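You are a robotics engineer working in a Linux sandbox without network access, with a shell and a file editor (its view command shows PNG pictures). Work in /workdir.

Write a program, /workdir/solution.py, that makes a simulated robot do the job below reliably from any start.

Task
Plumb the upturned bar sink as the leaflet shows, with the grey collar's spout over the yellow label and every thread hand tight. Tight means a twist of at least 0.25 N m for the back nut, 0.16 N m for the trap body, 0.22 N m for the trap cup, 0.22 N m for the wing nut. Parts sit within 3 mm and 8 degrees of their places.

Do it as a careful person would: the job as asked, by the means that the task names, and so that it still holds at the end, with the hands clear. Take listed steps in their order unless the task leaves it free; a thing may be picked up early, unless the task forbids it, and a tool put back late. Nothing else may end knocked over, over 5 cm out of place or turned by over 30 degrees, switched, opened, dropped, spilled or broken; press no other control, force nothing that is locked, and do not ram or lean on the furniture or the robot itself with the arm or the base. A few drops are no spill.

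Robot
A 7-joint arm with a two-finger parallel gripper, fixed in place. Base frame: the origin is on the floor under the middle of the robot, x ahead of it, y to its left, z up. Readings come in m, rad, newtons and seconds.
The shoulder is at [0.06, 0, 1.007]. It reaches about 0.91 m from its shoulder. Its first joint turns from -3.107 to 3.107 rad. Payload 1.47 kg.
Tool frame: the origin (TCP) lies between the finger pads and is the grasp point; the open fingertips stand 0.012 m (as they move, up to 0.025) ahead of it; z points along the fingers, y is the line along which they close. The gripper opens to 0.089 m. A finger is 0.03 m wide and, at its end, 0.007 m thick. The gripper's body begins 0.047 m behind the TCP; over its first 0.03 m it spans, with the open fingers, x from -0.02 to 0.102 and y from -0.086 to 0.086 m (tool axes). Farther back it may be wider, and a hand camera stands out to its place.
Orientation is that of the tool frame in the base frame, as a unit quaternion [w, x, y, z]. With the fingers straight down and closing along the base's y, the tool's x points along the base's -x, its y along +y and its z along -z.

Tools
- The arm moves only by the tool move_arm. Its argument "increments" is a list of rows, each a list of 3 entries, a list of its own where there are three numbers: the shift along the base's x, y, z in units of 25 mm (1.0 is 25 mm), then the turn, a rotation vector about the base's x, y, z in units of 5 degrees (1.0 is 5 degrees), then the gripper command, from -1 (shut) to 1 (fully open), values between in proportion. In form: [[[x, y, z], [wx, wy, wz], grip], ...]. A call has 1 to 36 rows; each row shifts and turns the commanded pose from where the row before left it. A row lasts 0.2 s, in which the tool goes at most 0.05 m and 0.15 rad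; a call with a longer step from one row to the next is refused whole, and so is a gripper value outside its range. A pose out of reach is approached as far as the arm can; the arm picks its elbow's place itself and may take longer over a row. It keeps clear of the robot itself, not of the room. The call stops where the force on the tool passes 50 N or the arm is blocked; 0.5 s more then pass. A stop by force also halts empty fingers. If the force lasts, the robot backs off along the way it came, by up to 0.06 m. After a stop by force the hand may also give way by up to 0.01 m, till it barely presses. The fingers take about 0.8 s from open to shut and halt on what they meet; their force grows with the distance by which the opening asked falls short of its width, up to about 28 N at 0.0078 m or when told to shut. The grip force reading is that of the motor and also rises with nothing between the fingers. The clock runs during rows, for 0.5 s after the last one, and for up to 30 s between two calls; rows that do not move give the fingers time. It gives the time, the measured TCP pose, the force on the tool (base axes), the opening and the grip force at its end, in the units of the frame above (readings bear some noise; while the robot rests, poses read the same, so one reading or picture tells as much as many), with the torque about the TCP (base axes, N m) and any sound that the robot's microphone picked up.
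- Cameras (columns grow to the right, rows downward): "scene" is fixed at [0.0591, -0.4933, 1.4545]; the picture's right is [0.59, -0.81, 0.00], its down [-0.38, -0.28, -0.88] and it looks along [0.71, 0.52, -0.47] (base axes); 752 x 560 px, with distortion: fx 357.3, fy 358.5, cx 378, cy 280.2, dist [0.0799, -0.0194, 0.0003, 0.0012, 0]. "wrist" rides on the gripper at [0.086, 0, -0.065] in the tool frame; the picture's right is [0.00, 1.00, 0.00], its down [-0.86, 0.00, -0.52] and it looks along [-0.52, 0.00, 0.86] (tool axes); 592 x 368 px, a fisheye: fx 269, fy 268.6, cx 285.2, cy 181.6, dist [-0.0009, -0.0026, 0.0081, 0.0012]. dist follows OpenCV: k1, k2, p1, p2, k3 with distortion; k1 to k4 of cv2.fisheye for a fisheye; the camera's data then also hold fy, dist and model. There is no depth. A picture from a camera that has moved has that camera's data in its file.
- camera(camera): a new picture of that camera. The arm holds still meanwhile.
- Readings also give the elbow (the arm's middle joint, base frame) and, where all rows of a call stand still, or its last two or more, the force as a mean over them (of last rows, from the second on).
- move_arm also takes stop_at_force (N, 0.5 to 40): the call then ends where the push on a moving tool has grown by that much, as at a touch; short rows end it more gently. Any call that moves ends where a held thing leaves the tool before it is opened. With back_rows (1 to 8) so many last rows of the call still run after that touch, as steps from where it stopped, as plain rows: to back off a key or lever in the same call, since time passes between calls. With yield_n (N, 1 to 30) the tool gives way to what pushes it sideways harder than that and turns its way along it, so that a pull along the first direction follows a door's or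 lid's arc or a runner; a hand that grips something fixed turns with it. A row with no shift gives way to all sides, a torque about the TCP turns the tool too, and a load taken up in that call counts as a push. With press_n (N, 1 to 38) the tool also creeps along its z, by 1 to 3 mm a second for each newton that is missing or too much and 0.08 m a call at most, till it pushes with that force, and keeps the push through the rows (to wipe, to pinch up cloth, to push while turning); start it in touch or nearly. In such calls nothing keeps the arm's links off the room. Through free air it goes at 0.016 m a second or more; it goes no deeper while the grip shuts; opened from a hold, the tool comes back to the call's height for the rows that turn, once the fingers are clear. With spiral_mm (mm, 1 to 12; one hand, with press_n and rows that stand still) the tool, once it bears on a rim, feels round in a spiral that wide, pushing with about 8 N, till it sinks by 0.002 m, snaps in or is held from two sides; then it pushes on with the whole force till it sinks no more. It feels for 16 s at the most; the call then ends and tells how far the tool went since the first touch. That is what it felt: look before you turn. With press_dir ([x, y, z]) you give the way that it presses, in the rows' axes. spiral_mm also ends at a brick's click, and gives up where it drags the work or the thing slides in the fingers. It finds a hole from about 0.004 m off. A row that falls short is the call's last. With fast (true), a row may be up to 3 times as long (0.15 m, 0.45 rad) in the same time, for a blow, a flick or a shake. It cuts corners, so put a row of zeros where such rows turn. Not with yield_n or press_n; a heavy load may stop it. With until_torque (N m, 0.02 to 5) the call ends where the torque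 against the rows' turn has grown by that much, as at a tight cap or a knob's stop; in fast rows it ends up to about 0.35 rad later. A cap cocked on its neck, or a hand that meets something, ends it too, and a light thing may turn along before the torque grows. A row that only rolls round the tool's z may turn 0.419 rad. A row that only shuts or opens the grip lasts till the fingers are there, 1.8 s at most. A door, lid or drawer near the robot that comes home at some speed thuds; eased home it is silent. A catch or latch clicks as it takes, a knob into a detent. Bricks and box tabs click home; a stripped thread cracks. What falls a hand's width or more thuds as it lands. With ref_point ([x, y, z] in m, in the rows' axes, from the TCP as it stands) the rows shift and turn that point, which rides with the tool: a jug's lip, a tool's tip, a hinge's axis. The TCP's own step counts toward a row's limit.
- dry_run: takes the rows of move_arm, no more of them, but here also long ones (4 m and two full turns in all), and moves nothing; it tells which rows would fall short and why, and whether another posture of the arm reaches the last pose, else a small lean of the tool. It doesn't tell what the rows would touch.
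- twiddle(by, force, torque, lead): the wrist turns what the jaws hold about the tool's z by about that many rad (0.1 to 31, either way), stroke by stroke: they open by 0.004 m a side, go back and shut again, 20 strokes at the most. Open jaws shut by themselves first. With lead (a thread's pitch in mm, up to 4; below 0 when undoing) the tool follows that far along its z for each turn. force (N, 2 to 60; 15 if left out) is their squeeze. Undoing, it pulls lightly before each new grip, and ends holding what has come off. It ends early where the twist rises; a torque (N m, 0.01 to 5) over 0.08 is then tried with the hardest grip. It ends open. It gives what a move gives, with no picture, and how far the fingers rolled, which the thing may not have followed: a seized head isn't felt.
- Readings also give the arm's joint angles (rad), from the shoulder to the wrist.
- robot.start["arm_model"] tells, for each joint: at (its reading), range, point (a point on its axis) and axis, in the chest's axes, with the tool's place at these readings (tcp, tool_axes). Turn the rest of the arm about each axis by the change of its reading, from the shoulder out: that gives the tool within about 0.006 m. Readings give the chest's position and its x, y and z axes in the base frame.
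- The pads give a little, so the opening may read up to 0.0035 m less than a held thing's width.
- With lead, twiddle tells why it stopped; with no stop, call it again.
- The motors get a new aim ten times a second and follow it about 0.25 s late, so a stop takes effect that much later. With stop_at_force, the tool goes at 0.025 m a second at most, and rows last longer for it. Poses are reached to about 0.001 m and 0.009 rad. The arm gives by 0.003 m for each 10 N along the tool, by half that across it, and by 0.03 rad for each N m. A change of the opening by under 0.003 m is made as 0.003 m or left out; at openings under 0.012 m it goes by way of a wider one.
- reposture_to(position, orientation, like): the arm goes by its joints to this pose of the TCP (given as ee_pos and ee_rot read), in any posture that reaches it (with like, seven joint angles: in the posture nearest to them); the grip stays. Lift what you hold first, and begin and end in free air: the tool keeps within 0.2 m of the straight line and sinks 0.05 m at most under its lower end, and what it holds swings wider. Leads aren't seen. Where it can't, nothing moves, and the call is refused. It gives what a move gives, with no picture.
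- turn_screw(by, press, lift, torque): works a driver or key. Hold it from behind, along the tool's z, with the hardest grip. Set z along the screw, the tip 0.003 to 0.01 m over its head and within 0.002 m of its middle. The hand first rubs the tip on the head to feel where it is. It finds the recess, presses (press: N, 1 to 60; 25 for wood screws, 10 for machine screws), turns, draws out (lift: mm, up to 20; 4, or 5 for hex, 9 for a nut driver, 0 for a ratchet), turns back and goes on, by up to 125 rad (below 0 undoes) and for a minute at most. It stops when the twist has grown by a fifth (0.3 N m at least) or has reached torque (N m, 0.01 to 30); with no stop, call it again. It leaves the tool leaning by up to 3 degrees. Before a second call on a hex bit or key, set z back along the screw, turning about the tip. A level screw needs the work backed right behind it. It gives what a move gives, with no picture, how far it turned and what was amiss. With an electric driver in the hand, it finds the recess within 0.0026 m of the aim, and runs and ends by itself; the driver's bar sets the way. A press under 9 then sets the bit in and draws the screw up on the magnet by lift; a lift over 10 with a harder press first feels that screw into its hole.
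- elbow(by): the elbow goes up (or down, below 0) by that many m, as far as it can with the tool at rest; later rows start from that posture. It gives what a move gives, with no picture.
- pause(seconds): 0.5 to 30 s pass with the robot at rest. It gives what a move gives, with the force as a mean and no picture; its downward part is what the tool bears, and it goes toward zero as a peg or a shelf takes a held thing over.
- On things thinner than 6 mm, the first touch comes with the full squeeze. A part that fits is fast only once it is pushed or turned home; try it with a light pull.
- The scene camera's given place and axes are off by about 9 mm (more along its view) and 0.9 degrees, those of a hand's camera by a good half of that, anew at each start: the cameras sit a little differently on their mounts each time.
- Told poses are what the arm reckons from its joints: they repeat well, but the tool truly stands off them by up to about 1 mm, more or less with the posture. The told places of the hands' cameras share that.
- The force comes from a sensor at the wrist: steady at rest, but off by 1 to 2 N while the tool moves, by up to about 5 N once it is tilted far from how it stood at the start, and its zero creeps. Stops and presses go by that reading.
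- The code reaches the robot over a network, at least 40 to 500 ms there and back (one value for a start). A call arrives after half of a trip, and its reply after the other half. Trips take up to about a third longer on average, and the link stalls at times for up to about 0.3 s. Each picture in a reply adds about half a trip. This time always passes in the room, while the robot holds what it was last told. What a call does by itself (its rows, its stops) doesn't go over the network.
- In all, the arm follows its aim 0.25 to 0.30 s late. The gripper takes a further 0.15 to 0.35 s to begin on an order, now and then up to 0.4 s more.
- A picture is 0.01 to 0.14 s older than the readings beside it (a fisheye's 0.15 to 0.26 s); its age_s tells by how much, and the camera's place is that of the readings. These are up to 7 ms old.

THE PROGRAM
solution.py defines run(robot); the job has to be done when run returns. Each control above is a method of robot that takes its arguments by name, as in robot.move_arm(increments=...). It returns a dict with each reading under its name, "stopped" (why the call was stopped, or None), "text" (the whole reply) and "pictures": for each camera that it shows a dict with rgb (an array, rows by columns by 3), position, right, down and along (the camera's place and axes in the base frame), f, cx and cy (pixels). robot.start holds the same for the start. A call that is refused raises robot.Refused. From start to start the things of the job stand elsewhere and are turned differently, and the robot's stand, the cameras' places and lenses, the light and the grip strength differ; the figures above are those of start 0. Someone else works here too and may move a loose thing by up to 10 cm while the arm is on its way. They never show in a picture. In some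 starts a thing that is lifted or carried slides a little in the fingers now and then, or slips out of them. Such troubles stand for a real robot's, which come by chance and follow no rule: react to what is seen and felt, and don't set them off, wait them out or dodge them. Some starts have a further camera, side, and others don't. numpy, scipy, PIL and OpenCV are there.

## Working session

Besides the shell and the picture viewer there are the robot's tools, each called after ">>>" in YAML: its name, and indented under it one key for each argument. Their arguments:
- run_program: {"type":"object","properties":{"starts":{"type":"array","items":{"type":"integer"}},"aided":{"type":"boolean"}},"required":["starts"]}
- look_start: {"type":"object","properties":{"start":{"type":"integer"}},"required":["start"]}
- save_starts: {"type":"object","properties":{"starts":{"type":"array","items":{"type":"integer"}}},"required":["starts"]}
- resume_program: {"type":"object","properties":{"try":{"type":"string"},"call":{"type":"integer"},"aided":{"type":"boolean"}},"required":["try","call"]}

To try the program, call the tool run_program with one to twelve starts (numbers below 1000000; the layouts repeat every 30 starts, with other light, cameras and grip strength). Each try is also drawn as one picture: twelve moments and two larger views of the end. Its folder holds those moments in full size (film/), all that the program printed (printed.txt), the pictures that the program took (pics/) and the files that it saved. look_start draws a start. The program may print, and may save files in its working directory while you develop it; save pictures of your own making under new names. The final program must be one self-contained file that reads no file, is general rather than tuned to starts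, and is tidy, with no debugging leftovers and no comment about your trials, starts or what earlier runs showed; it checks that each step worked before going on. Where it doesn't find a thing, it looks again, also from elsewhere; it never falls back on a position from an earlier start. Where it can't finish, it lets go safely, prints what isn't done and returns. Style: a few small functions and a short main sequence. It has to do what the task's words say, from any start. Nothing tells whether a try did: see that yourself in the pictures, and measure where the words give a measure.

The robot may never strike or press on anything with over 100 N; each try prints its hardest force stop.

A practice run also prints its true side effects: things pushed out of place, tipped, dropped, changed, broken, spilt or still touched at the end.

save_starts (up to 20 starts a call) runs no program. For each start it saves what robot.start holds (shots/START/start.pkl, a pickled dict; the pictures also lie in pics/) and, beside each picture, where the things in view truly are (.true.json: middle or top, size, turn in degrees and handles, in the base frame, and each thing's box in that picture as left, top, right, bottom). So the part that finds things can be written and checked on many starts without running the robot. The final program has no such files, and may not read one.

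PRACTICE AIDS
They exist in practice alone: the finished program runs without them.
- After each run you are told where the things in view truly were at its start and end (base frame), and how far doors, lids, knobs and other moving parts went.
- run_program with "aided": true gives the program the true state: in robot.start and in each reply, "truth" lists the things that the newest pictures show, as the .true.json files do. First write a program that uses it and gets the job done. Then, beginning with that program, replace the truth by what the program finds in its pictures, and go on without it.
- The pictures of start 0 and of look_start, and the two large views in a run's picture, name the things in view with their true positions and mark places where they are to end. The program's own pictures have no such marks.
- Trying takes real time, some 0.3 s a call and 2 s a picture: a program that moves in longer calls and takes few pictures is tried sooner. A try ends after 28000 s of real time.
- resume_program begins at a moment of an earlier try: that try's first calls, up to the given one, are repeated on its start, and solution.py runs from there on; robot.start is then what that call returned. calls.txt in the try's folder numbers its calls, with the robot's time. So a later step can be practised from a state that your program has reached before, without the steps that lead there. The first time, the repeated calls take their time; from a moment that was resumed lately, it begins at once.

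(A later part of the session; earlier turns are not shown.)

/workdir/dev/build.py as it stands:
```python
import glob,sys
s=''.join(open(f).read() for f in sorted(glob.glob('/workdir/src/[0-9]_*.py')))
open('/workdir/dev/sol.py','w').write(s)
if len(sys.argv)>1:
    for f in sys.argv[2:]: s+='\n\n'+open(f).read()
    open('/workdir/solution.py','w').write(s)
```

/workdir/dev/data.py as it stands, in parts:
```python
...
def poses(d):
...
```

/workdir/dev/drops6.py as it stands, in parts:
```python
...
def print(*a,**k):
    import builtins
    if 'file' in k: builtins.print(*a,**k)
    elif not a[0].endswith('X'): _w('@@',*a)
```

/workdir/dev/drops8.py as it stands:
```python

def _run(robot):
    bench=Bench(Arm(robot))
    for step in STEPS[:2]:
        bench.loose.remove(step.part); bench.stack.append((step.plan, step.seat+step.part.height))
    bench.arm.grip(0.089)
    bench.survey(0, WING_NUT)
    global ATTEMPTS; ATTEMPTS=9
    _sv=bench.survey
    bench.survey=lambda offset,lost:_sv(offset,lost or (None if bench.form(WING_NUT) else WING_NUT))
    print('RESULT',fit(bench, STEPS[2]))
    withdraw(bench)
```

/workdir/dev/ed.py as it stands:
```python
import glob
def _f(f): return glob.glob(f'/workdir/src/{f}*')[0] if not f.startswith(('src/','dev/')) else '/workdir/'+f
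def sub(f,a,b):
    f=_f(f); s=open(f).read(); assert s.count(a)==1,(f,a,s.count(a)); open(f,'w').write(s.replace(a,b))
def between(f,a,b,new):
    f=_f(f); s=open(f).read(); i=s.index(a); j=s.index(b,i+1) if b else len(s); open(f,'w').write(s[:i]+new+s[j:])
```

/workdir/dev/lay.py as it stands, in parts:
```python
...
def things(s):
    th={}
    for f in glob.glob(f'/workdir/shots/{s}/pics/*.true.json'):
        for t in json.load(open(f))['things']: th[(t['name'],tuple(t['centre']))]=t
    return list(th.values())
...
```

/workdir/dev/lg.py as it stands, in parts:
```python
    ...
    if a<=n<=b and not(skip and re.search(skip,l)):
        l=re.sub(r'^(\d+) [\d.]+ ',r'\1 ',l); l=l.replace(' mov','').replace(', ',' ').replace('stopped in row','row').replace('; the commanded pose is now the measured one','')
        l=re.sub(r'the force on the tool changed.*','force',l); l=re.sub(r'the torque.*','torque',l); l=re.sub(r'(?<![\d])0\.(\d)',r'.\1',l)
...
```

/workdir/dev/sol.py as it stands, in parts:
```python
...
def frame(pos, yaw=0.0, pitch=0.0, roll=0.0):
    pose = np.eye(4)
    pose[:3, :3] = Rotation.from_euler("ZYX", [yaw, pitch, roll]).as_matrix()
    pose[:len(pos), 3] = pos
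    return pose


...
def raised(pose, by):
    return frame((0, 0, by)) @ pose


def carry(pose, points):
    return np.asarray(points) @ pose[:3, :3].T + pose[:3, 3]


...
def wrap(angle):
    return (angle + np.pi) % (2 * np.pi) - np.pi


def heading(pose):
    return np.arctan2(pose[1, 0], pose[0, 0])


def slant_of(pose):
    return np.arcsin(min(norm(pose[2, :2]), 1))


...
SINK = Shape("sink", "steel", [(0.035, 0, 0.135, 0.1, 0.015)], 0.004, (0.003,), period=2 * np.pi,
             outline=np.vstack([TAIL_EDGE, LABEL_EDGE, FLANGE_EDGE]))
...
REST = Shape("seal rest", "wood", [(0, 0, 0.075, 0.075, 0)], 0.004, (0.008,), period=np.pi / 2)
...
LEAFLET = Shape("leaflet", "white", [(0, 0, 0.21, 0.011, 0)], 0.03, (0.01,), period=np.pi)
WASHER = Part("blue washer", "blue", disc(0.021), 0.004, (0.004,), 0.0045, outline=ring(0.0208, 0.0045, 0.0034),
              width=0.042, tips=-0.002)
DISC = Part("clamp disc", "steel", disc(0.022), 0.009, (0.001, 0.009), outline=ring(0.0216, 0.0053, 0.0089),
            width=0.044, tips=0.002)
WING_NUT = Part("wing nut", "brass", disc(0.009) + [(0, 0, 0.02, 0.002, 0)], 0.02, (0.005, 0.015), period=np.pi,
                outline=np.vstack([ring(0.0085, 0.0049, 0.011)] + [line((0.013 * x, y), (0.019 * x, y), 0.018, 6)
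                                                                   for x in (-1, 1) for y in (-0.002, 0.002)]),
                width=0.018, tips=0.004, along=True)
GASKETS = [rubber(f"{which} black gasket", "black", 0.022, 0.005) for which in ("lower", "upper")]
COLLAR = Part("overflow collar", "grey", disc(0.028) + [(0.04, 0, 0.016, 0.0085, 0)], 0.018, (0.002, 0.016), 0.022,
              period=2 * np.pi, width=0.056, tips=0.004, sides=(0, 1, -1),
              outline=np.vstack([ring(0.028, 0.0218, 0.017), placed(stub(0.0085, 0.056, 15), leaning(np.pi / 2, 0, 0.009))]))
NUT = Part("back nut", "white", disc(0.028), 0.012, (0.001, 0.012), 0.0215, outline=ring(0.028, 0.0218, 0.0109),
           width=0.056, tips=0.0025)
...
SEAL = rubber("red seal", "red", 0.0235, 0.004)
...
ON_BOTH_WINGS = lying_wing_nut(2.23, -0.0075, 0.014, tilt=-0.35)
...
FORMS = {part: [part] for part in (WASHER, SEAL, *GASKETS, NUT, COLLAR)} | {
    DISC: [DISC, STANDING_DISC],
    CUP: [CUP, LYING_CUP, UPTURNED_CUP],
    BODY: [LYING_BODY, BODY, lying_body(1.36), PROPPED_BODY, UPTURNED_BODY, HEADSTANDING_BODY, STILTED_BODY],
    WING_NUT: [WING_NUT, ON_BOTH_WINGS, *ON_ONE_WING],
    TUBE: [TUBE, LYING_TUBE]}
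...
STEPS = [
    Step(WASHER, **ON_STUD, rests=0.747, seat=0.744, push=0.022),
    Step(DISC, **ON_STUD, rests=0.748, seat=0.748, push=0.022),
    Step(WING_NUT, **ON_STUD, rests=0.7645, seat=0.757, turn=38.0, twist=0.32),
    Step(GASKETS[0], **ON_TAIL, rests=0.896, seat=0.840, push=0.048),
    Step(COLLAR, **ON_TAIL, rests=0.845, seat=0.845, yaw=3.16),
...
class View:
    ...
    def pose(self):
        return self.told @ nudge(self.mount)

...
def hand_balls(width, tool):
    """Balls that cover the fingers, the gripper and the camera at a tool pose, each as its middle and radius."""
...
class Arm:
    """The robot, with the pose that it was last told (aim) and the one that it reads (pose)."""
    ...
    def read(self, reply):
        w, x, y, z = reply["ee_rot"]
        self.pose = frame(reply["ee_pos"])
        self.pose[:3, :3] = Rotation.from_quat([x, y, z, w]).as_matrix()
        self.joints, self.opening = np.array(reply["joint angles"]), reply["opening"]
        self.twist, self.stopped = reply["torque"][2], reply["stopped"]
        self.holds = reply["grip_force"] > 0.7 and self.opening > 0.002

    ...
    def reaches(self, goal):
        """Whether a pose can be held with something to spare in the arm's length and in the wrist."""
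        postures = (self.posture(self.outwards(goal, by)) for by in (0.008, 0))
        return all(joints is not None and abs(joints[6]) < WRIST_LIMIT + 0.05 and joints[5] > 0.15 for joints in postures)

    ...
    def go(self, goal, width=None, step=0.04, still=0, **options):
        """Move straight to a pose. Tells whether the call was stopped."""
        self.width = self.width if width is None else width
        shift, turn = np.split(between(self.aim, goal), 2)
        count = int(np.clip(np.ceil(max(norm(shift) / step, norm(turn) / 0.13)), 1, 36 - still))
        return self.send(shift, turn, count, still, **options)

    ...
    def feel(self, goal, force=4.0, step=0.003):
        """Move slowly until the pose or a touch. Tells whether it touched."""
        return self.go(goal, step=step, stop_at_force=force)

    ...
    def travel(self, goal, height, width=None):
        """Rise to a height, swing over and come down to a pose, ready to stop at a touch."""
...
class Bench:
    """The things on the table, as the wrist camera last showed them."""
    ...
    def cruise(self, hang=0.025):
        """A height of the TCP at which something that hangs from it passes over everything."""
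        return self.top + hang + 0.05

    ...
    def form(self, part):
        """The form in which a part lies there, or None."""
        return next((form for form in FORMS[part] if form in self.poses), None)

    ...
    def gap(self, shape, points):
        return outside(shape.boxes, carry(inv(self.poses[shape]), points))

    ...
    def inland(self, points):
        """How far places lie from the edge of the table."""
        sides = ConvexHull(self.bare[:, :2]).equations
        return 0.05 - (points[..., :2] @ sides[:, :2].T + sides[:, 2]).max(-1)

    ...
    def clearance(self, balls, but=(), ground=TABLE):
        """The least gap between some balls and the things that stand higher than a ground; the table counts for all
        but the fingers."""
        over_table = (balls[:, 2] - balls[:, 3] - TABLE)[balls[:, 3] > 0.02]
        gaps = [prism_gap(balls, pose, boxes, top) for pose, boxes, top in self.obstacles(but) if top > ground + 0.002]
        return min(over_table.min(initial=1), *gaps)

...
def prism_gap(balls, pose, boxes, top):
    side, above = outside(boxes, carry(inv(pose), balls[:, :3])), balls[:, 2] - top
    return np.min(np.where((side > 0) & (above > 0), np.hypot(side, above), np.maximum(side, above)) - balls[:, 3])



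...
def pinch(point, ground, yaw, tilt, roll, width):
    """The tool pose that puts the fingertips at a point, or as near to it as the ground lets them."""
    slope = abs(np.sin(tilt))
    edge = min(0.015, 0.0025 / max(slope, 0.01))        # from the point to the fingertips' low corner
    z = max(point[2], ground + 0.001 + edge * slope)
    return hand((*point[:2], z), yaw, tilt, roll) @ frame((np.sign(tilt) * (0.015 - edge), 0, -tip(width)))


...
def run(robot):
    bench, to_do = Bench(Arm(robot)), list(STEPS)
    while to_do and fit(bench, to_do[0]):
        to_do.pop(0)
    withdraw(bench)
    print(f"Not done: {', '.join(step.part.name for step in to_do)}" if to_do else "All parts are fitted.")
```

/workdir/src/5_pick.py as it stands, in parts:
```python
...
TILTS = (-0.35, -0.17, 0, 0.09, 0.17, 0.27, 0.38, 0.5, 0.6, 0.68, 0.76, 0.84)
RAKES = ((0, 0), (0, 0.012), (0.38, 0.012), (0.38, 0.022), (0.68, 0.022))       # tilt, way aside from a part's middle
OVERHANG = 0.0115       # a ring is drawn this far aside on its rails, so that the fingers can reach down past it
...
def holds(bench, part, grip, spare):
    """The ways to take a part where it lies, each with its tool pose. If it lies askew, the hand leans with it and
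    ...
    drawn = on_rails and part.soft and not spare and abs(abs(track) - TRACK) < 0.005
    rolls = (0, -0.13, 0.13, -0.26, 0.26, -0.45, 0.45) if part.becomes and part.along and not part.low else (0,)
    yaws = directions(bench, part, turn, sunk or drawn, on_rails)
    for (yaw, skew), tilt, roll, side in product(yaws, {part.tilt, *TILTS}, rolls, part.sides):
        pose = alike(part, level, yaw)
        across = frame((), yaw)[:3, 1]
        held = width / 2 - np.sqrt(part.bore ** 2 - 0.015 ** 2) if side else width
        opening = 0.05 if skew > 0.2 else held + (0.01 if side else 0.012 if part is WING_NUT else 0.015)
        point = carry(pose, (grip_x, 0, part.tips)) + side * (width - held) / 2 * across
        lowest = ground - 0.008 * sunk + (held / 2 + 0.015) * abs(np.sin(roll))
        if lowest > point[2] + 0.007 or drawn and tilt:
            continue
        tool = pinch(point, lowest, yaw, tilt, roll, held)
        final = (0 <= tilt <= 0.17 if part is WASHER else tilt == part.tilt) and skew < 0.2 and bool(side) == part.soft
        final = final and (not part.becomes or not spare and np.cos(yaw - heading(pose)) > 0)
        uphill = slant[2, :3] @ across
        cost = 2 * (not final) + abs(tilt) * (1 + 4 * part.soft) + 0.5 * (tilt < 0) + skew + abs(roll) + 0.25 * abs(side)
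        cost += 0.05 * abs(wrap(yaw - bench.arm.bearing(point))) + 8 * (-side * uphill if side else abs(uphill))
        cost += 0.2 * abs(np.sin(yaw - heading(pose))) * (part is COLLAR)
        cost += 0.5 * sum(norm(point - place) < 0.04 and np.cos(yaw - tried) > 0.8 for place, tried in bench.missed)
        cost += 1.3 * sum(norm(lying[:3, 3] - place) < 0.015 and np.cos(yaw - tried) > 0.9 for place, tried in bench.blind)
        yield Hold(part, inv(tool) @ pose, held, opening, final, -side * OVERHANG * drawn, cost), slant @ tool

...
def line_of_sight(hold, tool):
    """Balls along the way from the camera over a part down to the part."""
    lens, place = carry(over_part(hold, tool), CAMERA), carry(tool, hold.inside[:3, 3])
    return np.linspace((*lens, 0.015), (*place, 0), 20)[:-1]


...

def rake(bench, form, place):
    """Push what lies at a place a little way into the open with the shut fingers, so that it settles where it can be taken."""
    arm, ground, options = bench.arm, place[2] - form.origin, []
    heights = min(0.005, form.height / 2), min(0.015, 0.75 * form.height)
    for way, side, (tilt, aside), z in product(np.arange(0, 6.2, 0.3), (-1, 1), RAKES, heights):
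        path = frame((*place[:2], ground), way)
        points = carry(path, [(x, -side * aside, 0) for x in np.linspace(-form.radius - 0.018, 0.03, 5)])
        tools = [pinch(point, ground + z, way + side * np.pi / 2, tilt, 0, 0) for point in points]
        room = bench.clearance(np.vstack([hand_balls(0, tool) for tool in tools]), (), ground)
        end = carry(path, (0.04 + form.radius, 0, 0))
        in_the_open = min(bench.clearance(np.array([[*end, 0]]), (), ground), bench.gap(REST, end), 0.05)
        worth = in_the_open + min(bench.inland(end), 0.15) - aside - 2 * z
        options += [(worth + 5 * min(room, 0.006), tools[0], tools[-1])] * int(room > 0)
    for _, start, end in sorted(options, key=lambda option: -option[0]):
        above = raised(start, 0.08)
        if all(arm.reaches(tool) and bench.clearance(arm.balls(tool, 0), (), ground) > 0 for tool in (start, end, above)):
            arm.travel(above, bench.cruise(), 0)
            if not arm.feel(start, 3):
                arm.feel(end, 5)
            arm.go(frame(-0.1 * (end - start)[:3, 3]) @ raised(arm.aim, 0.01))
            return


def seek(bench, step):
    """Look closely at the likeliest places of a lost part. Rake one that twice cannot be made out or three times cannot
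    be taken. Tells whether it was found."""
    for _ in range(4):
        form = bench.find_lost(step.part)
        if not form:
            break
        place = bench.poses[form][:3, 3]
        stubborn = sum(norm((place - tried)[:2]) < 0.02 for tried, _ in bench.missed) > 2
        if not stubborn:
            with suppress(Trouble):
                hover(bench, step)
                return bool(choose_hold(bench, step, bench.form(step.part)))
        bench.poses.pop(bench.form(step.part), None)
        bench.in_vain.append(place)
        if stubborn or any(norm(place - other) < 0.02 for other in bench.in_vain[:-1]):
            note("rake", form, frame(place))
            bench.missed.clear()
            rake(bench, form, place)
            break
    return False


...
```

```bash
cd /workdir && cat > /tmp/t.py <<'E'
import sys,pickle,glob; sys.path.insert(0,'/workdir/dev')
import sol; from sol import *
sol.note=lambda *a,**k:None
def load(run,n):
    meta=pickle.load(open(f'/workdir/runs/{run}/meta.pkl','rb')); s0=int(run.split('start')[1])
    st=[pickle.load(open(f,'rb')) for f in glob.glob('/workdir/shots/*/start.pkl') if int(f.split('/')[-2])%30==s0%30][0]
    class R: start=st
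    b=Bench(Arm(R))
    m=[m for m in meta if m['n']<=n][-1]
    shapes={(s.name,0):s for s in (SINK,REST,LEAFLET)}
    for p,fs in FORMS.items():
        for i,f in enumerate(fs): shapes[(f.name,i)]=f
    for k,v in m['poses'].items():
        if k[0]!='wing nut': b.poses[shapes.get(k) or shapes[(k[0],0)]]=v
    for step in STEPS[:2]: b.stack.append((step.plan, step.seat+step.part.height))
    b.inland=lambda p:0.2
    return b
RK=((0,0),(0,0.012),(0.2,0),(0.38,0),(0.38,0.012),(0.38,0.022),(0.68,0.022))
def opts(bench,form,pose):
    place=pose[:3,3]
    arm, ground, options = bench.arm, place[2] - form.origin, []
    heights = min(0.005, form.height / 2), min(0.0145, 0.75 * form.height)
    for way, side, (tilt, aside), z in product(np.arange(0, 6.2, 0.3), (-1, 1), RK, heights):
        path = frame((*place[:2], ground), way)
        points = carry(path, [(x, -side * aside, 0) for x in np.linspace(-form.radius - 0.018, 0.03, 9)])
        tools = [pinch(point, ground + z, way + side * np.pi / 2, tilt, 0, 0) for point in points]
        balls=np.vstack([hand_balls(0, tool) for tool in tools])
        room = bench.clearance(balls, (), ground)
        bite=-prism_gap(balls,pose,form.boxes,place[2]+form.height)
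        end = carry(path, (0.04 + form.radius, 0, 0))
        op = min(bench.clearance(np.array([[*end, 0]]), (), ground), bench.gap(REST, end), 0.05)
        if room>0: options.append((op+5*min(room,0.006)-aside+6*min(bite,0.008),op,room,bite,wrap(way-heading(bench.poses[SINK])),side,tilt,aside,z))
    print('at',carry(inv(bench.poses[SINK]),place).round(3))
    for o in sorted(options,reverse=True)[:7]: print(np.round(o,4).tolist())
b=load('084_start516',325); opts(b,ON_BOTH_WINGS,frame((0.5677,0.1605,0.744),1.9)); opts(b,WING_NUT,frame((0.6127,0.155,0.744),0.7))
b=load('083_start514',140); opts(b,WING_NUT,frame((0.4816,0.117,0.744),2.2)); opts(b,WING_NUT,frame((0.4708,0.1164,0.744),0.9))
E
python3 dev/build.py; python3 /tmp/t.py
```

```text
at [0.127 0.042 0.004]
[0.0936, 0.05, 0.0018, 0.0058, 1.3573, 1.0, 0.2, 0.0, 0.0145]
[0.0836, 0.05, 0.0004, 0.0053, 1.3573, 1.0, 0.38, 0.0, 0.0145]
[0.053, 0.0082, 0.0026, 0.0053, -1.6427, -1.0, 0.38, 0.0, 0.0145]
[0.0523, 0.0082, 0.001, 0.0065, -1.6427, 1.0, 0.0, 0.0, 0.0145]
[0.0451, 0.0082, 0.0004, 0.0058, -1.6427, -1.0, 0.2, 0.0, 0.0145]
[0.0423, 0.0053, 0.0064, 0.0048, -0.7427, -1.0, 0.68, 0.022, 0.005]
[0.0391, 0.0053, 0.0032, 0.0066, -0.7427, -1.0, 0.38, 0.022, 0.005]
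at [ 0.118 -0.003  0.004]
[0.0491, 0.0184, 0.0016, 0.0038, -1.6427, -1.0, 0.2, 0.0, 0.0145]
[0.0442, 0.0166, 0.001, 0.0038, 1.6573, 1.0, 0.2, 0.0, 0.0145]
at [ 0.116 -0.031  0.004]
[0.0527, 0.038, 0.0014, 0.0033, -1.4456, -1.0, 0.38, 0.012, 0.0145]
[0.0493, 0.0177, 0.0018, 0.0038, 1.5376, 1.0, 0.2, 0.0, 0.0145]
[0.0172, 0.0031, 0.0017, 0.0029, 1.8376, 1.0, 0.38, 0.012, 0.0145]
[-0.0576, -0.0031, 0.0015, -0.0066, 0.9544, 1.0, 0.68, 0.022, 0.0145]
at [ 0.116 -0.042  0.004]
[0.0484, 0.0441, 0.0026, 0.0006, -1.4456, -1.0, 0.38, 0.012, 0.0145]
[0.0451, 0.0104, 0.0024, 0.0038, 1.5376, 1.0, 0.2, 0.0, 0.0145]
[0.0226, -0.0037, 0.0037, 0.0033, 1.2544, 1.0, 0.38, 0.012, 0.0145]
[0.0192, 0.0138, 0.0003, 0.0026, -2.0456, -1.0, 0.38, 0.012, 0.0145]
[0.0191, 0.05, 0.0021, -0.0033, -1.1456, -1.0, 0.38, 0.022, 0.0145]
[0.0185, -0.0037, 0.0014, 0.0045, 1.2544, 1.0, 0.0, 0.012, 0.0145]
[0.015, -0.0035, 0.0022, 0.0049, -2.3456, -1.0, 0.68, 0.022, 0.005]
```

```bash
cd /workdir/dev && cat > p.py <<'E'
from ed import *
import re
f='/workdir/src/5_pick.py'; s=open(f).read()
a=s.index('def rake('); b=s.index('def seek(')
s=s[:a]+'''def rakings(bench, form, pose):
    """Strokes of the shut fingers that meet a part and nothing else, each as its worth and its first and last pose."""
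    ground, heights = pose[2, 3] - form.origin, (min(0.005, form.height / 2), min(0.0145, 0.75 * form.height))
    for way, side, (tilt, aside), z in product(np.arange(0, 6.2, 0.3), (-1, 1), RAKES, heights):
        path = frame((*pose[:2, 3], ground), way)
        points = carry(path, [(x, -side * aside, 0) for x in np.linspace(-form.radius - 0.018, 0.03, 7)])
        tools = [pinch(point, ground + z, way + side * np.pi / 2, tilt, 0, 0) for point in points]
        balls = np.vstack([hand_balls(0, tool) for tool in tools])
        room, bite = bench.clearance(balls, (), ground), -prism_gap(balls, pose, form.boxes, pose[2, 3] + form.height)
        if room > 0 and bite > 0:
            end = carry(path, (0.04 + form.radius, 0, 0))
            in_the_open = min(bench.clearance(np.array([[*end, 0]]), (), ground), bench.gap(REST, end), 0.05)
            worth = in_the_open + min(bench.inland(end), 0.15) - aside
            yield worth + 5 * min(room, 0.006) + 6 * min(bite, 0.006), tools[0], tools[-1]


def rake(bench, form, pose):
    """Push a part a little way into the open, so that it settles where it can be taken."""
    arm, ground = bench.arm, pose[2, 3] - form.origin
    for _, start, end in sorted(rakings(bench, form, pose), key=lambda option: -option[0]):
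        above = raised(start, 0.08)
        if all(arm.reaches(tool) and bench.clearance(arm.balls(tool, 0), (), ground) > 0 for tool in (start, end, above)):
            arm.travel(above, bench.cruise(), 0)
            if not arm.feel(start, 3):
                arm.feel(end, 5)
            arm.go(frame(-0.1 * (end - start)[:3, 3]) @ raised(arm.aim, 0.01))
            return


'''+s[b:]
open(f,'w').write(s)
sub('5_','''RAKES = ((0, 0), (0, 0.012), (0.38, 0.012), (0.38, 0.022), (0.68, 0.022))       # tilt, way aside from a part's middle''',
'''RAKES = ((0, 0), (0, 0.012), (0.2, 0.001), (0.38, 0.012), (0.38, 0.022), (0.68, 0.022))    # tilt, way aside from a part's middle''')
sub('5_','''        place = bench.poses[form][:3, 3]
''','''        pose = bench.poses[form]
        place = pose[:3, 3]
''')
sub('5_','''rake(bench, form, place)''','''rake(bench, form, pose)''')
E
python3 p.py; cd ..; sed -i 's/ATTEMPTS=9/ATTEMPTS=12/' dev/drops8.py; python3 dev/build.py x dev/shim.py dev/drops8.py
cat > /tmp/t2.py <<'E'
exec(open('/tmp/t.py').read().split('RK=')[0])
import time,collections
b=load('084_start516',325)
for form in (WASHER,GASKETS[0],SEAL,DISC,NUT,COLLAR):
    for p in ((0.45,-0.05,0.74),tuple(carry(b.poses[SINK],(0,0.125,0.0))),tuple(carry(b.poses[SINK],(0.13,0.06,0.004)))):
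        t=time.time(); o=sorted(rakings(b,form,frame(np.add(p,(0,0,form.origin)))),key=lambda o:-o[0])
        print(form.name,form.height,form.origin,len(o),round(time.time()-t,1),[(round(w,3),round(slant_of(s),2),round(carry(s,(0,0,0.0246))[2]-p[2],4)) for w,s,e in o[:2]])
E
python3 /tmp/t2.py
```

```text
blue washer 0.004 0.0 54 1.1 [(np.float64(0.236), np.float64(0.0), np.float64(0.003)), (np.float64(0.236), np.float64(0.0), np.float64(0.003))]
blue washer 0.004 0.0 3 1.0 [(np.float64(0.183), np.float64(0.2), np.float64(0.0059)), (np.float64(0.177), np.float64(0.2), np.float64(0.0059))]
blue washer 0.004 0.0 5 1.0 [(np.float64(0.166), np.float64(0.2), np.float64(0.0059)), (np.float64(0.152), np.float64(0.0), np.float64(0.003))]
lower black gasket 0.005 0.0 122 1.1 [(np.float64(0.239), np.float64(0.0), np.float64(0.0035)), (np.float64(0.239), np.float64(0.0), np.float64(0.0035))]
lower black gasket 0.005 0.0 18 1.1 [(np.float64(0.195), np.float64(0.38), np.float64(0.009)), (np.float64(0.194), np.float64(0.38), np.float64(0.009))]
lower black gasket 0.005 0.0 17 1.0 [(np.float64(0.187), np.float64(0.38), np.float64(0.009)), (np.float64(0.186), np.float64(0.38), np.float64(0.009))]
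red seal 0.004 0.0 53 1.1 [(np.float64(0.236), np.float64(0.0), np.float64(0.003)), (np.float64(0.236), np.float64(0.0), np.float64(0.003))]
red seal 0.004 0.0 3 1.0 [(np.float64(0.182), np.float64(0.2), np.float64(0.0059)), (np.float64(0.177), np.float64(0.2), np.float64(0.0059))]
red seal 0.004 0.0 5 1.0 [(np.float64(0.168), np.float64(0.2), np.float64(0.0059)), (np.float64(0.152), np.float64(0.2), np.float64(0.0059))]
clamp disc 0.009 0.0 178 1.2 [(np.float64(0.251), np.float64(0.0), np.float64(0.0055)), (np.float64(0.251), np.float64(0.0), np.float64(0.0055))]
clamp disc 0.009 0.0 31 1.1 [(np.float64(0.209), np.float64(0.38), np.float64(0.011)), (np.float64(0.209), np.float64(0.2), np.float64(0.0084))]
clamp disc 0.009 0.0 35 1.0 [(np.float64(0.204), np.float64(0.38), np.float64(0.011)), (np.float64(0.202), np.float64(0.68), np.float64(0.0149))]
back nut 0.012 0.0 238 1.3 [(0.266, np.float64(0.0), np.float64(0.006)), (0.266, np.float64(0.0), np.float64(0.006))]
back nut 0.012 0.0 58 1.1 [(np.float64(0.227), np.float64(0.38), np.float64(0.0115)), (np.float64(0.225), np.float64(0.38), np.float64(0.0115))]
back nut 0.012 0.0 60 1.0 [(np.float64(0.217), np.float64(0.68), np.float64(0.0154)), (np.float64(0.214), np.float64(0.38), np.float64(0.0115))]
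overflow collar 0.018 0.0 223 1.3 [(0.266, np.float64(0.0), np.float64(0.006)), (0.266, np.float64(0.0), np.float64(0.006))]
overflow collar 0.018 0.0 55 1.1 [(np.float64(0.232), np.float64(0.2), np.float64(0.0089)), (np.float64(0.231), np.float64(0.38), np.float64(0.0115))]
overflow collar 0.018 0.0 70 1.0 [(np.float64(0.234), np.float64(0.38), np.float64(0.0115)), (np.float64(0.234), np.float64(0.68), np.float64(0.0154))]
```

```bash
cd /workdir/dev && cat > p.py <<'E'
from ed import *
f='/workdir/src/5_pick.py'; s=open(f).read()
a=s.index('def rakings('); b=s.index('def rake(')
s=s[:a]+'''def rakings(bench, form, pose):
    """Strokes of the shut fingers that meet nothing but a part, each as its worth and its first and last pose. They run
    low or, for a part that is tall enough, over flat things."""
    ground, heights = pose[2, 3] - form.origin, [min(0.005, form.height / 2)] + [0.0145] * (form.height > 0.019)
    for way, side, (tilt, aside), z in product(np.arange(0, 6.2, 0.3), (-1, 1), RAKES, heights):
        path = frame((*pose[:2, 3], ground), way)
        points = carry(path, [(x, -side * aside, 0) for x in np.linspace(-form.radius - 0.018, 0.03, 7)])
        tools = [pinch(point, ground + z, way + side * np.pi / 2, tilt, 0, 0) for point in points]
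        balls = np.vstack([hand_balls(0, tool) for tool in tools])
        room, bite = bench.clearance(balls, (), ground), -prism_gap(balls, pose, form.boxes, pose[2, 3] + form.height)
        if room > 0:
            end = carry(path, (0.04 + form.radius, 0, 0))
            in_the_open = min(bench.clearance(np.array([[*end, 0]]), (), ground), bench.gap(REST, end), 0.05)
            worth = in_the_open + min(bench.inland(end), 0.15) - aside
            yield worth + 5 * min(room, 0.006) + 6 * np.clip(bite, 0, 0.006), tools[0], tools[-1]


'''+s[b:]
open(f,'w').write(s)
sub('5_','(0.2, 0.001)','(0.2, 0.002)')
E
python3 p.py; cd ..; python3 dev/build.py x dev/shim.py dev/drops8.py; cat > /tmp/t2.py <<'E'
exec(open('/tmp/t.py').read().split('RK=')[0])
def show(b,form,pose):
    o=sorted(rakings(b,form,pose),key=lambda o:-o[0])
    print(form.name,len(o),[(round(float(w),3),round(float(slant_of(s)),2),round(float(carry(s,(0,0,0.0246))[2]-pose[2,3]),4)) for w,s,e in o[:3]])
b=load('084_start516',325); show(b,ON_BOTH_WINGS,frame((0.5677,0.1605,0.744),1.9)); show(b,WING_NUT,frame((0.6127,0.155,0.744),0.7))
for form in (WASHER,GASKETS[0],DISC):
    for p in ((0.45,-0.05,0.74),tuple(carry(b.poses[SINK],(0,0.125,0.0))),tuple(carry(b.poses[SINK],(0.13,0.06,0.004)))): show(b,form,frame(p))
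b=load('083_start514',140); show(b,WING_NUT,frame((0.4816,0.117,0.744),2.2)); show(b,WING_NUT,frame((0.4708,0.1164,0.744),0.9))
E
python3 /tmp/t2.py
```

```text
wing nut 28 [(0.247, 0.2, 0.0184), (0.199, 0.0, 0.0155), (0.192, 0.68, 0.0154)]
wing nut 2 [(0.205, 0.2, 0.0184), (0.193, 0.2, 0.0184)]
blue washer 119 [(0.236, 0.0, 0.003), (0.236, 0.0, 0.003), (0.236, 0.0, 0.003)]
blue washer 30 [(0.195, 0.68, 0.0124), (0.194, 0.38, 0.0085), (0.193, 0.38, 0.0085)]
blue washer 26 [(0.195, 0.68, 0.0124), (0.191, 0.38, 0.0085), (0.189, 0.68, 0.0124)]
lower black gasket 117 [(0.239, 0.0, 0.0035), (0.239, 0.0, 0.0035), (0.239, 0.0, 0.0035)]
lower black gasket 29 [(0.198, 0.68, 0.0129), (0.195, 0.38, 0.009), (0.194, 0.38, 0.009)]
lower black gasket 24 [(0.187, 0.38, 0.009), (0.186, 0.38, 0.009), (0.185, 0.68, 0.0129)]
clamp disc 119 [(0.251, 0.0, 0.0055), (0.251, 0.0, 0.0055), (0.251, 0.0, 0.0055)]
clamp disc 30 [(0.21, 0.2, 0.0084), (0.209, 0.38, 0.011), (0.204, 0.68, 0.0149)]
clamp disc 29 [(0.204, 0.38, 0.011), (0.202, 0.68, 0.0149), (0.195, 0.38, 0.011)]
wing nut 4 [(0.207, 0.38, 0.021), (0.202, 0.2, 0.0184), (0.169, 0.38, 0.021)]
wing nut 20 [(0.212, 0.38, 0.021), (0.197, 0.2, 0.0184), (0.193, 0.38, 0.021)]
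```

>>> resume_program:
  try: "081_start514"
  call: 174
  aided: true

```text
start 514: the program ran to its end; ended at 1294 s after 445 calls; force stops 0; side effects: none; picture: runs/086_start514/film.png
truly, at the start (base frame, m): bar sink middle [0.51, 0.199, 0.818], turned -88.0 degrees; black gasket middle [0.417, 0.499, 0.758], turned -97.0 degrees; overflow collar middle [0.456, 0.591, 0.749], turned -11.0 degrees; black gasket middle [0.408, 0.423, 0.758], turned -97.0 degrees; dip tube middle [0.637, -0.029, 0.777], turned -100.0 degrees; red seal middle [0.492, 0.49, 0.758], turned -97.0 degrees; blue washer middle [0.483, 0.414, 0.758], turned -97.0 degrees; clamp disc middle [0.69, 0.066, 0.744], turned -111.0 degrees; back nut middle [0.594, 0.494, 0.746], turned 178.0 degrees; trap body middle [0.472, -0.033, 0.765], turned 178.0 degrees; trap cup middle [0.374, -0.112, 0.768], turned -178.0 degrees; wing nut middle [0.586, -0.07, 0.75], turned 115.0 degrees; seal rest middle [0.45, 0.456, 0.748], turned -97.0 degrees
truly, at the end (base frame, m): bar sink middle [0.51, 0.199, 0.818], turned -88.0 degrees; black gasket middle [0.418, 0.5, 0.758], turned -96.0 degrees; overflow collar middle [0.456, 0.591, 0.749], turned -11.0 degrees; black gasket middle [0.41, 0.424, 0.758], turned -96.0 degrees; dip tube middle [0.637, -0.029, 0.777], turned -100.0 degrees; red seal middle [0.493, 0.492, 0.758], turned -96.0 degrees; clamp disc middle [0.514, 0.089, 0.752], turned 155.0 degrees; back nut middle [0.594, 0.494, 0.746], turned 178.0 degrees; trap body middle [0.472, -0.033, 0.765], turned 178.0 degrees; trap cup middle [0.374, -0.112, 0.768], turned -178.0 degrees; wing nut middle [0.484, 0.117, 0.754], turned -59.0 degrees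; waste leaflet middle [0.866, 0.13, 0.873], turned -93.0 degrees; seal rest middle [0.452, 0.458, 0.748], turned -96.0 degrees
wing nut: the hand finds no room to take it
wing nut: the fingers met something on the way down
wing nut: the fingers met something on the way down
wing nut: it is not on its post
wing nut: the fingers met something on the way down
wing nut: it is not on its post
wing nut: the fingers met something on the way down
wing nut: the fingers met something on the way down
wing nut: the fingers met something on the way down
wing nut: it is not on its post
wing nut: the fingers met something on the way down
wing nut: the fingers met something on the way down
RESULT False
```

```bash
cd /workdir; for r in 086_start514; do echo == $r; grep -E "^@@|survey wing|rake wing|rake>feel|pick_up>feel" runs/$r/log.txt | sed -E 's/ all=\[\[.*\]\]//; s/stopped in row/row/' | cut -c1-130; done
```

```text
== 086_start514
## survey wing nut score=0.28 form=0 at [0.4818 0.1169 0.744 ] yaw 126.1 ERR [ 0.8 -1.1  0. ] -177.9 tilt 0
## survey wing nut score=0.17 form=0 at [0.4818 0.1169 0.744 ] yaw 126.1 ERR [ 0.8 -1.1  0. ] -177.9 tilt 0
@@ wing nut: the hand finds no room to take it
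## survey wing nut score=0.24 form=0 at [0.4819 0.1169 0.744 ] yaw 126.1 ERR [ 0.9 -1.1  0. ] -177.9 tilt 0
106 529.3 pick_up>pick_up>feel mov [0.4817, 0.1123, 0.7816] y-1.32 t10 j1.29 F[0.3, -0.2, 1.0] T0.0 o0.05 g0.1 STOP row 9: the for
@@ wing nut: the fingers met something on the way down
## survey wing nut score=0.16 form=0 at [0.4818 0.117  0.744 ] yaw 126.1 ERR [ 0.8 -1.   0. ] -177.9 tilt 0
138 602.2 pick_up>pick_up>feel mov [0.4811, 0.1127, 0.7866] y-1.32 t10 j1.28 F[0.3, -0.6, 0.0] T0.0 o0.0496 g0.0 STOP row 7: the f
@@ wing nut: the fingers met something on the way down
## survey wing nut score=0.18 form=1 at [0.474 0.349 0.74 ] yaw -113.6 ERR [ -7. 231.  -4.] -57.6 tilt 0
## survey wing nut score=0.18 form=0 at [0.4816 0.1169 0.744 ] yaw 126.1 ERR [ 0.6 -1.1  0. ] -177.9 tilt 0
## rake wing nut  at [0.4816 0.1169 0.744 ] yaw 0.0 ERR [ 0.6 -1.1  0. ] 56.0 tilt 0
167 675.6 seek>rake>feel mov [0.4432, 0.1127, 0.7857] y1.57 t11 j-1.70 F[0.5, -0.3, 0.3] T0.01 o0.0 g21.9 
168 678.7 seek>rake>feel mov [0.4729, 0.1119, 0.7867] y1.57 t11 j-1.70 F[-0.3, -0.4, 3.3] T0.04 o0.0 g22.4 STOP row 12: the force 
@@ wing nut: it is not on its post
## survey wing nut score=0.09 form=0 at [0.4817 0.1199 0.744 ] yaw 120.3 ERR [-0.3  2.9  0. ] 176.3 tilt 0
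209 761.6 pick_up>pick_up>feel mov [0.4835, 0.1122, 0.7816] y-1.36 t10 j1.31 F[0.4, 0.0, 0.6] T0.0 o0.0504 g0.0 STOP row 9: the fo
@@ wing nut: the fingers met something on the way down
## survey wing nut score=0.09 form=0 at [0.4846 0.117  0.744 ] yaw 131.8 ERR [ 2.6 -0.   0. ] -172.2 tilt 0
## rake wing nut  at [0.4846 0.117  0.744 ] yaw 0.0 ERR [ 2.6 -0.   0. ] 56.0 tilt 0
242 843.9 seek>rake>feel mov [0.4467, 0.1124, 0.7855] y1.57 t11 j-1.70 F[0.5, -0.3, 0.5] T0.02 o0.0 g22.0 
243 846.8 seek>rake>feel mov [0.4731, 0.113, 0.7867] y1.57 t11 j-1.70 F[0.8, 0.4, 2.8] T0.02 o0.0 g21.8 STOP row 11: the force on 
@@ wing nut: it is not on its post
## survey wing nut score=0.08 form=0 at [0.4848 0.1169 0.744 ] yaw 120.3 ERR [ 0.8 -0.1  0. ] 179.3 tilt 0
282 931.3 pick_up>pick_up>feel mov [0.4851, 0.1114, 0.7815] y-1.38 t10 j1.32 F[0.5, 0.1, 0.5] T0.02 o0.0504 g0.1 STOP row 9: the f
@@ wing nut: the fingers met something on the way down
## survey wing nut score=0.09 form=0 at [0.4847 0.117  0.744 ] yaw 120.3 ERR [ 0.7 -0.   0. ] 179.3 tilt 0
317 1003.5 pick_up>pick_up>feel mov [0.4843, 0.1123, 0.7818] y-1.43 t10 j1.38 F[0.3, -0.2, 0.6] T0.01 o0.0504 g0.0 STOP row 9: the
@@ wing nut: the fingers met something on the way down
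## survey wing nut score=0.06 form=0 at [0.4846 0.117  0.744 ] yaw 120.3 ERR [ 0.6 -0.   0. ] 179.3 tilt 0
348 1070.6 pick_up>pick_up>feel mov [0.485, 0.1121, 0.7816] y-1.40 t10 j1.35 F[0.3, -0.1, 0.8] T0.02 o0.0504 g0.1 STOP row 9: the 
@@ wing nut: the fingers met something on the way down
## survey wing nut score=0.11 form=1 at [0.474 0.349 0.74 ] yaw -107.9 ERR [-10. 232.  -4.] -48.9 tilt 0
## rake wing nut  at [0.474 0.349 0.74 ] yaw 0.0 ERR [-10. 232.  -4.] 59.0 tilt 0
373 1127.7 seek>rake>feel mov [0.432, 0.3497, 0.7731] y-1.27 t22 j2.41 F[0.1, 0.8, 0.0] T-0.04 o0.0 g22.0 
374 1133.3 seek>rake>feel mov [0.4987, 0.372, 0.7738] y-1.27 t22 j2.30 F[-0.3, 0.9, 0.7] T-0.03 o0.0 g21.6 
@@ wing nut: it is not on its post
## survey wing nut score=0.06 form=0 at [0.4847 0.1168 0.744 ] yaw 120.3 ERR [ 0.7 -0.2  0. ] 179.3 tilt 0
413 1220.9 pick_up>pick_up>feel mov [0.4841, 0.1126, 0.7818] y-1.41 t10 j1.37 F[0.1, -0.1, 0.7] T0.01 o0.05 g0.1 STOP row 9: the f
@@ wing nut: the fingers met something on the way down
## survey wing nut score=0.06 form=0 at [0.4846 0.117  0.744 ] yaw 120.3 ERR [ 0.6 -0.   0. ] 179.3 tilt 0
444 1292.1 pick_up>pick_up>feel mov [0.4841, 0.1126, 0.7815] y-1.42 t10 j1.38 F[0.0, -0.1, 0.6] T0.02 o0.05 g0.0 STOP row 10: the 
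@@ wing nut: the fingers met something on the way down
@@ RESULT False
```

```bash
cd /workdir && grep -n "spare_grips" src/*; grep -h "pick_up>.*grip" runs/081_start51[3578]/log.txt | awk '{print $(NF-1),$NF}' | sort | uniq -c | sort -k2 | head -30; sed -n 185,235p src/1_model.py
```

```text
src/1_model.py:200:    spare_grips: tuple = ()     # for a tight spot, each as grip_x, the hand's turn against its x, and width
src/1_model.py:294:                  origin=origin, tips=-0.011, grip_x=0.047, spare_grips=((-0.022, 0, 0.057), (0.008, np.pi / 2, 0.074)))
src/1_model.py:301:                  levels=(0.009,), width=0.04, tips=0.001, grip_x=0.007, spare_grips=((-0.001, np.pi / 2, 0.021),),
src/1_model.py:321:                           tips=0.053, spare_grips=((0, np.pi / 2, 0.057),), becomes=LYING_BODY, laid=leaning(1.3, 0, 0.045))
src/1_model.py:323:                   origin=0.0285, tips=-0.011, grip_x=0.024, spare_grips=((-0.02, 0, 0.057), (0.0025, np.pi / 2, 0.057)),
src/1_model.py:328:                    origin=0.016, tips=-0.009, grip_x=0.033, spare_grips=((0, 0, 0.0318), (0, np.pi / 2, 0.075)))
src/1_model.py:330:                       period=np.pi, origin=0.022, tips=-0.012, spare_grips=((-0.018, 0, 0.044),),
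src/5_pick.py:124:    for margin, (spare, grip) in product((0.002, -0.006), enumerate([usual, *(part.spare_grips or [usual])])):
      1 o0.0079 g0.1
      1 o0.0175 g21.7
      1 o0.0175 g26.4
      1 o0.018 g19.8
      1 o0.018 g20.1
      1 o0.018 g20.7
      2 o0.018 g21.6
      1 o0.018 g21.8
      3 o0.018 g21.9
      1 o0.018 g22.0
      1 o0.018 g24.8
      1 o0.018 g25.2
      2 o0.018 g25.5
      1 o0.018 g26.5
      2 o0.018 g27.5
      1 o0.018 g27.6
      1 o0.018 g27.9
      1 o0.018 g28.1
      2 o0.018 g28.4
      1 o0.018 g28.5
      1 o0.0195 g20.2
      1 o0.0199 g26.4
      1 o0.02 g22.2
      1 o0.0388 g17.8
      1 o0.0391 g24.7
      1 o0.0393 g18.7
      1 o0.04 g21.8
      1 o0.04 g22.1
      1 o0.04 g27.4
      1 o0.04 g27.9
    def radius(self):
        return max(np.hypot(abs(x) + half_x, abs(y) + half_y) + rounding for x, y, half_x, half_y, rounding in self.boxes)

    def yaws(self, step):
        return np.arange(0, self.period, step) if self.period else [0]


@dataclass(eq=False)
class Part(Shape):
    """A shape that is picked up."""
    width: float = 0.0          # between the fingers
    tips: float = 0.0           # height of the fingertips in its frame
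    grip_x: float = 0.0
    sides: tuple = (0,)         # 0: it is taken across its width; 1 or -1: by its wall on that side
    along: bool = False         # the fingers have to lie along its x
    spare_grips: tuple = ()     # for a tight spot, each as grip_x, the hand's turn against its x, and width
    becomes: Shape = None       # if it is not upright: what it is once the hand has tipped it
    laid: np.ndarray = None     # the frame of that in this one
    tilt: float = 0.0           # of the hand that takes it for that
    crown: np.ndarray = None    # its round top edges, if it hides the mouth that it goes on

    @property
    def soft(self):
        return 0 not in self.sides

    @property
    def low(self):
        """Whether the fingertips have to come right down to what it lies on."""
        return self.origin + self.tips < 0.0015


@dataclass
class Step:
    """Where a part goes. Heights are those of the part's foot."""
    part: Part
    post: float                 # place of the stud or the tail along the sink's x
    mouth: np.ndarray           # outline of what it goes over or into
    rim: float                  # height of that mouth
    rests: float                # where it stops when lowered
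    seat: float                 # where it ends
    yaw: float = None           # its turn against the sink, if that matters
    turn: float = 0.0           # length of its thread
    twist: float = 0.0          # torque to tighten it to
    push: float = None          # opening of the fingers that push it home

    @property
    def plan(self):
        """The room that the fitted part takes in the sink's frame; one with a spout is turned half round."""
        if self.yaw is None:
            return disc(self.part.radius, self.post)
        return [(-x, -y, half_x, half_y, rounding + 0.004) for x, y, half_x, half_y, rounding in self.part.boxes]
```

```bash
cd /workdir/dev && cat > p.py <<'E'
from ed import *
sub('1_','''the hand's turn against its x, and width
''','''the hand's turn against its x, and width
    spare_rise: float = 0.0     # by which the fingertips are higher in those
''')
sub('1_','''width=0.018, tips=0.004, along=True)''','''width=0.018, tips=0.004, along=True, spare_grips=((0, 0, 0.004), (-0.016, 0, 0.004)), spare_rise=0.01)''')
sub('5_','''(grip_x, 0, part.tips)) + side''','''(grip_x, 0, part.tips + part.spare_rise * bool(spare))) + side''')
sub('5_','''final = final and (not part.becomes or not spare and np.cos(yaw - heading(pose)) > 0)''','''final = final and not (spare and part.spare_grips) and (not part.becomes or np.cos(yaw - heading(pose)) > 0)''')
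E
python3 p.py; cd ..; python3 dev/build.py x dev/shim.py dev/drops8.py; cat > /tmp/t2.py <<'E'
exec(open('/tmp/t.py').read().split('RK=')[0])
b=load('083_start514',140); part=WING_NUT; arm=b.arm
def show(pose):
    b.poses[part]=pose; ground=0.744
    for sp,g in enumerate([(0,0,0.018),(0,0,0.004),(-0.016,0,0.004),(-0.025,0,0.004),(0.016,0,0.004)]):
        rooms=[(b.clearance(hand_balls(h.opening,t),(part,),ground),h,t) for h,t in holds(b,part,g,sp)]
        print(g,[(round(float(r),4),round(float(wrap(2*(heading(t)-heading(pose)))/2),1),round(np.degrees(slant_of(t))),round(float(b.clearance(line_of_sight(h,t),(part,),ground)),3)) for r,h,t in sorted(rooms,key=lambda o:-o[0])[:4]])
    print()
show(frame((0.4804,0.117,0.744),2.2)); show(frame((0.4708,0.1164,0.744),0.9)); show(frame((0.512,0.121,0.744),0.05)); show(frame((0.495,0.121,0.744),0.3))
E
python3 /tmp/t2.py
```

```text
(0, 0, 0.018) [(-0.0024, -0.4, 44, 0.008), (-0.0026, -0.4, 48, 0.013), (-0.0036, -0.4, 39, 0.003), (-0.0046, -0.4, 10, 0.011)]
(0, 0, 0.004) [(-0.0005, -0.8, 10, -0.019), (-0.0005, -0.8, 10, 0.016), (-0.001, -0.8, 48, 0.013), (-0.0013, -0.4, 48, 0.013)]
(-0.016, 0, 0.004) [(0.0019, -0.4, 5, -0.018), (0.0017, -0.4, 34, 0.005), (0.0016, -0.4, 39, 0.009), (0.0016, -0.4, 29, -0.001)]
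(-0.025, 0, 0.004) [(0.0019, -0.4, 5, -0.014), (0.0017, -0.8, 5, -0.014), (0.0017, -0.4, 34, 0.008), (0.0016, -0.4, 39, 0.013)]
(0.016, 0, 0.004) [(0.0014, -0.4, 20, 0.009), (0.001, -0.4, 10, 0.011), (-0.0008, -0.0, 20, 0.006), (-0.0017, -0.0, 10, 0.009)]

(0, 0, 0.018) [(-0.0017, 0.8, 34, -0.001), (-0.0019, 0.8, 15, -0.018), (-0.0027, 0.8, 29, -0.007), (-0.0028, 0.8, 39, 0.003)]
(0, 0, 0.004) [(0.0017, 0.8, 48, 0.013), (0.0003, 0.8, 44, 0.008), (0.0001, 0.8, 10, -0.019), (0.0001, 0.8, 10, 0.021)]
(-0.016, 0, 0.004) [(0.0104, 0.0, 48, 0.019), (0.0093, 0.0, 44, 0.015), (0.0084, 0.0, 39, 0.011), (0.0077, 0.0, 34, 0.007)]
(-0.025, 0, 0.004) [(0.0169, 0.0, 44, 0.018), (0.0159, 0.0, 39, 0.014), (0.0151, 0.0, 34, 0.011), (0.0146, 0.0, 48, 0.019)]
(0.016, 0, 0.004) [(0.007, 0.0, 20, 0.023), (0.0039, 0.4, 0, 0.023), (0.0039, 0.4, 10, 0.024), (0.0034, 0.8, 20, 0.02)]

(0, 0, 0.018) [(-0.0155, 0.8, 48, 0.009), (-0.0159, -0.8, 48, 0.009), (-0.0165, 0.8, 44, 0.006), (-0.017, -0.8, 44, 0.006)]
(0, 0, 0.004) [(-0.0157, 0.8, 48, 0.009), (-0.0162, -0.8, 48, 0.009), (-0.0168, 0.8, 44, 0.006), (-0.0172, -0.8, 44, 0.006)]
(-0.016, 0, 0.004) [(-0.0154, 0.8, 48, 0.009), (-0.0164, -0.8, 48, 0.009), (-0.0165, 0.8, 44, 0.006), (-0.0174, 0.8, 39, 0.003)]
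(-0.025, 0, 0.004) [(-0.0153, 0.8, 48, 0.009), (-0.0163, 0.8, 44, 0.006), (-0.0166, -0.8, 48, 0.009), (-0.0173, 0.8, 39, 0.003)]
(0.016, 0, 0.004) [(-0.0159, -0.8, 48, 0.009), (-0.016, 0.8, 48, 0.009), (-0.0169, -0.8, 44, 0.006), (-0.017, 0.8, 44, 0.006)]

(0, 0, 0.018) [(-0.0117, 0.8, 48, 0.009), (-0.013, 0.8, 44, 0.005), (-0.0141, 0.8, 39, 0.001), (-0.0151, 0.8, 34, -0.004)]
(0, 0, 0.004) [(-0.012, 0.8, 48, 0.009), (-0.0133, 0.8, 44, 0.005), (-0.0144, 0.8, 39, 0.001), (-0.0153, 0.8, 34, -0.004)]
(-0.016, 0, 0.004) [(-0.0074, 0.8, 48, 0.011), (-0.0087, 0.8, 44, 0.007), (-0.0099, 0.8, 39, 0.003), (-0.0107, 0.8, 10, -0.019)]
(-0.025, 0, 0.004) [(-0.0032, 0.8, 48, 0.012), (-0.0046, 0.8, 44, 0.008), (-0.005, 0.8, 10, -0.018), (-0.0051, 0.0, 48, 0.012)]
(0.016, 0, 0.004) [(-0.0107, 0.8, 10, 0.01), (-0.0118, 0.8, 20, 0.01), (-0.0162, 0.8, 48, 0.007), (-0.0175, 0.8, 44, 0.003)]
```

```bash
cd /workdir/dev && cat > p.py <<'E'
from ed import *
sub('1_','''spare_grips=((0, 0, 0.004), (-0.016, 0, 0.004)), spare_rise''','''spare_grips=((-0.018, 0, 0.004),), spare_rise''')
sub('5_','''product((0.002, -0.006), enumerate''','''product((0.002, 0, -0.006), enumerate''')
E
python3 p.py; cd ..; sed -i 's/ATTEMPTS=12/ATTEMPTS=7/' dev/drops8.py; python3 dev/build.py x dev/shim.py dev/drops8.py
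```

```text
(no output)
```

>>> resume_program:
  try: "081_start514"
  call: 174
  aided: true

```text
start 514: the program ran to its end; ended at 742 s after 240 calls; force stops 0; side effects: none; picture: runs/087_start514/film.png
truly, at the start (base frame, m): bar sink middle [0.51, 0.199, 0.818], turned -88.0 degrees; black gasket middle [0.417, 0.499, 0.758], turned -97.0 degrees; overflow collar middle [0.456, 0.591, 0.749], turned -11.0 degrees; black gasket middle [0.408, 0.423, 0.758], turned -97.0 degrees; dip tube middle [0.637, -0.029, 0.777], turned -100.0 degrees; red seal middle [0.492, 0.49, 0.758], turned -97.0 degrees; blue washer middle [0.483, 0.414, 0.758], turned -97.0 degrees; clamp disc middle [0.69, 0.066, 0.744], turned -111.0 degrees; back nut middle [0.594, 0.494, 0.746], turned 178.0 degrees; trap body middle [0.472, -0.033, 0.765], turned 178.0 degrees; trap cup middle [0.374, -0.112, 0.768], turned -178.0 degrees; wing nut middle [0.586, -0.07, 0.75], turned 115.0 degrees; seal rest middle [0.45, 0.456, 0.748], turned -97.0 degrees
truly, at the end (base frame, m): bar sink middle [0.508, 0.199, 0.818], turned -89.0 degrees; black gasket middle [0.417, 0.499, 0.758], turned -97.0 degrees; overflow collar middle [0.456, 0.591, 0.749], turned -11.0 degrees; black gasket middle [0.408, 0.423, 0.758], turned -97.0 degrees; dip tube middle [0.637, -0.029, 0.777], turned -100.0 degrees; red seal middle [0.492, 0.49, 0.758], turned -97.0 degrees; clamp disc middle [0.512, 0.089, 0.752], turned 155.0 degrees; back nut middle [0.594, 0.494, 0.746], turned 178.0 degrees; trap body middle [0.472, -0.033, 0.765], turned 178.0 degrees; trap cup middle [0.374, -0.112, 0.768], turned -178.0 degrees; wing nut middle [0.511, 0.089, 0.767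], turned 108.0 degrees; waste leaflet middle [0.866, 0.13, 0.873], turned -93.0 degrees
RESULT True
```

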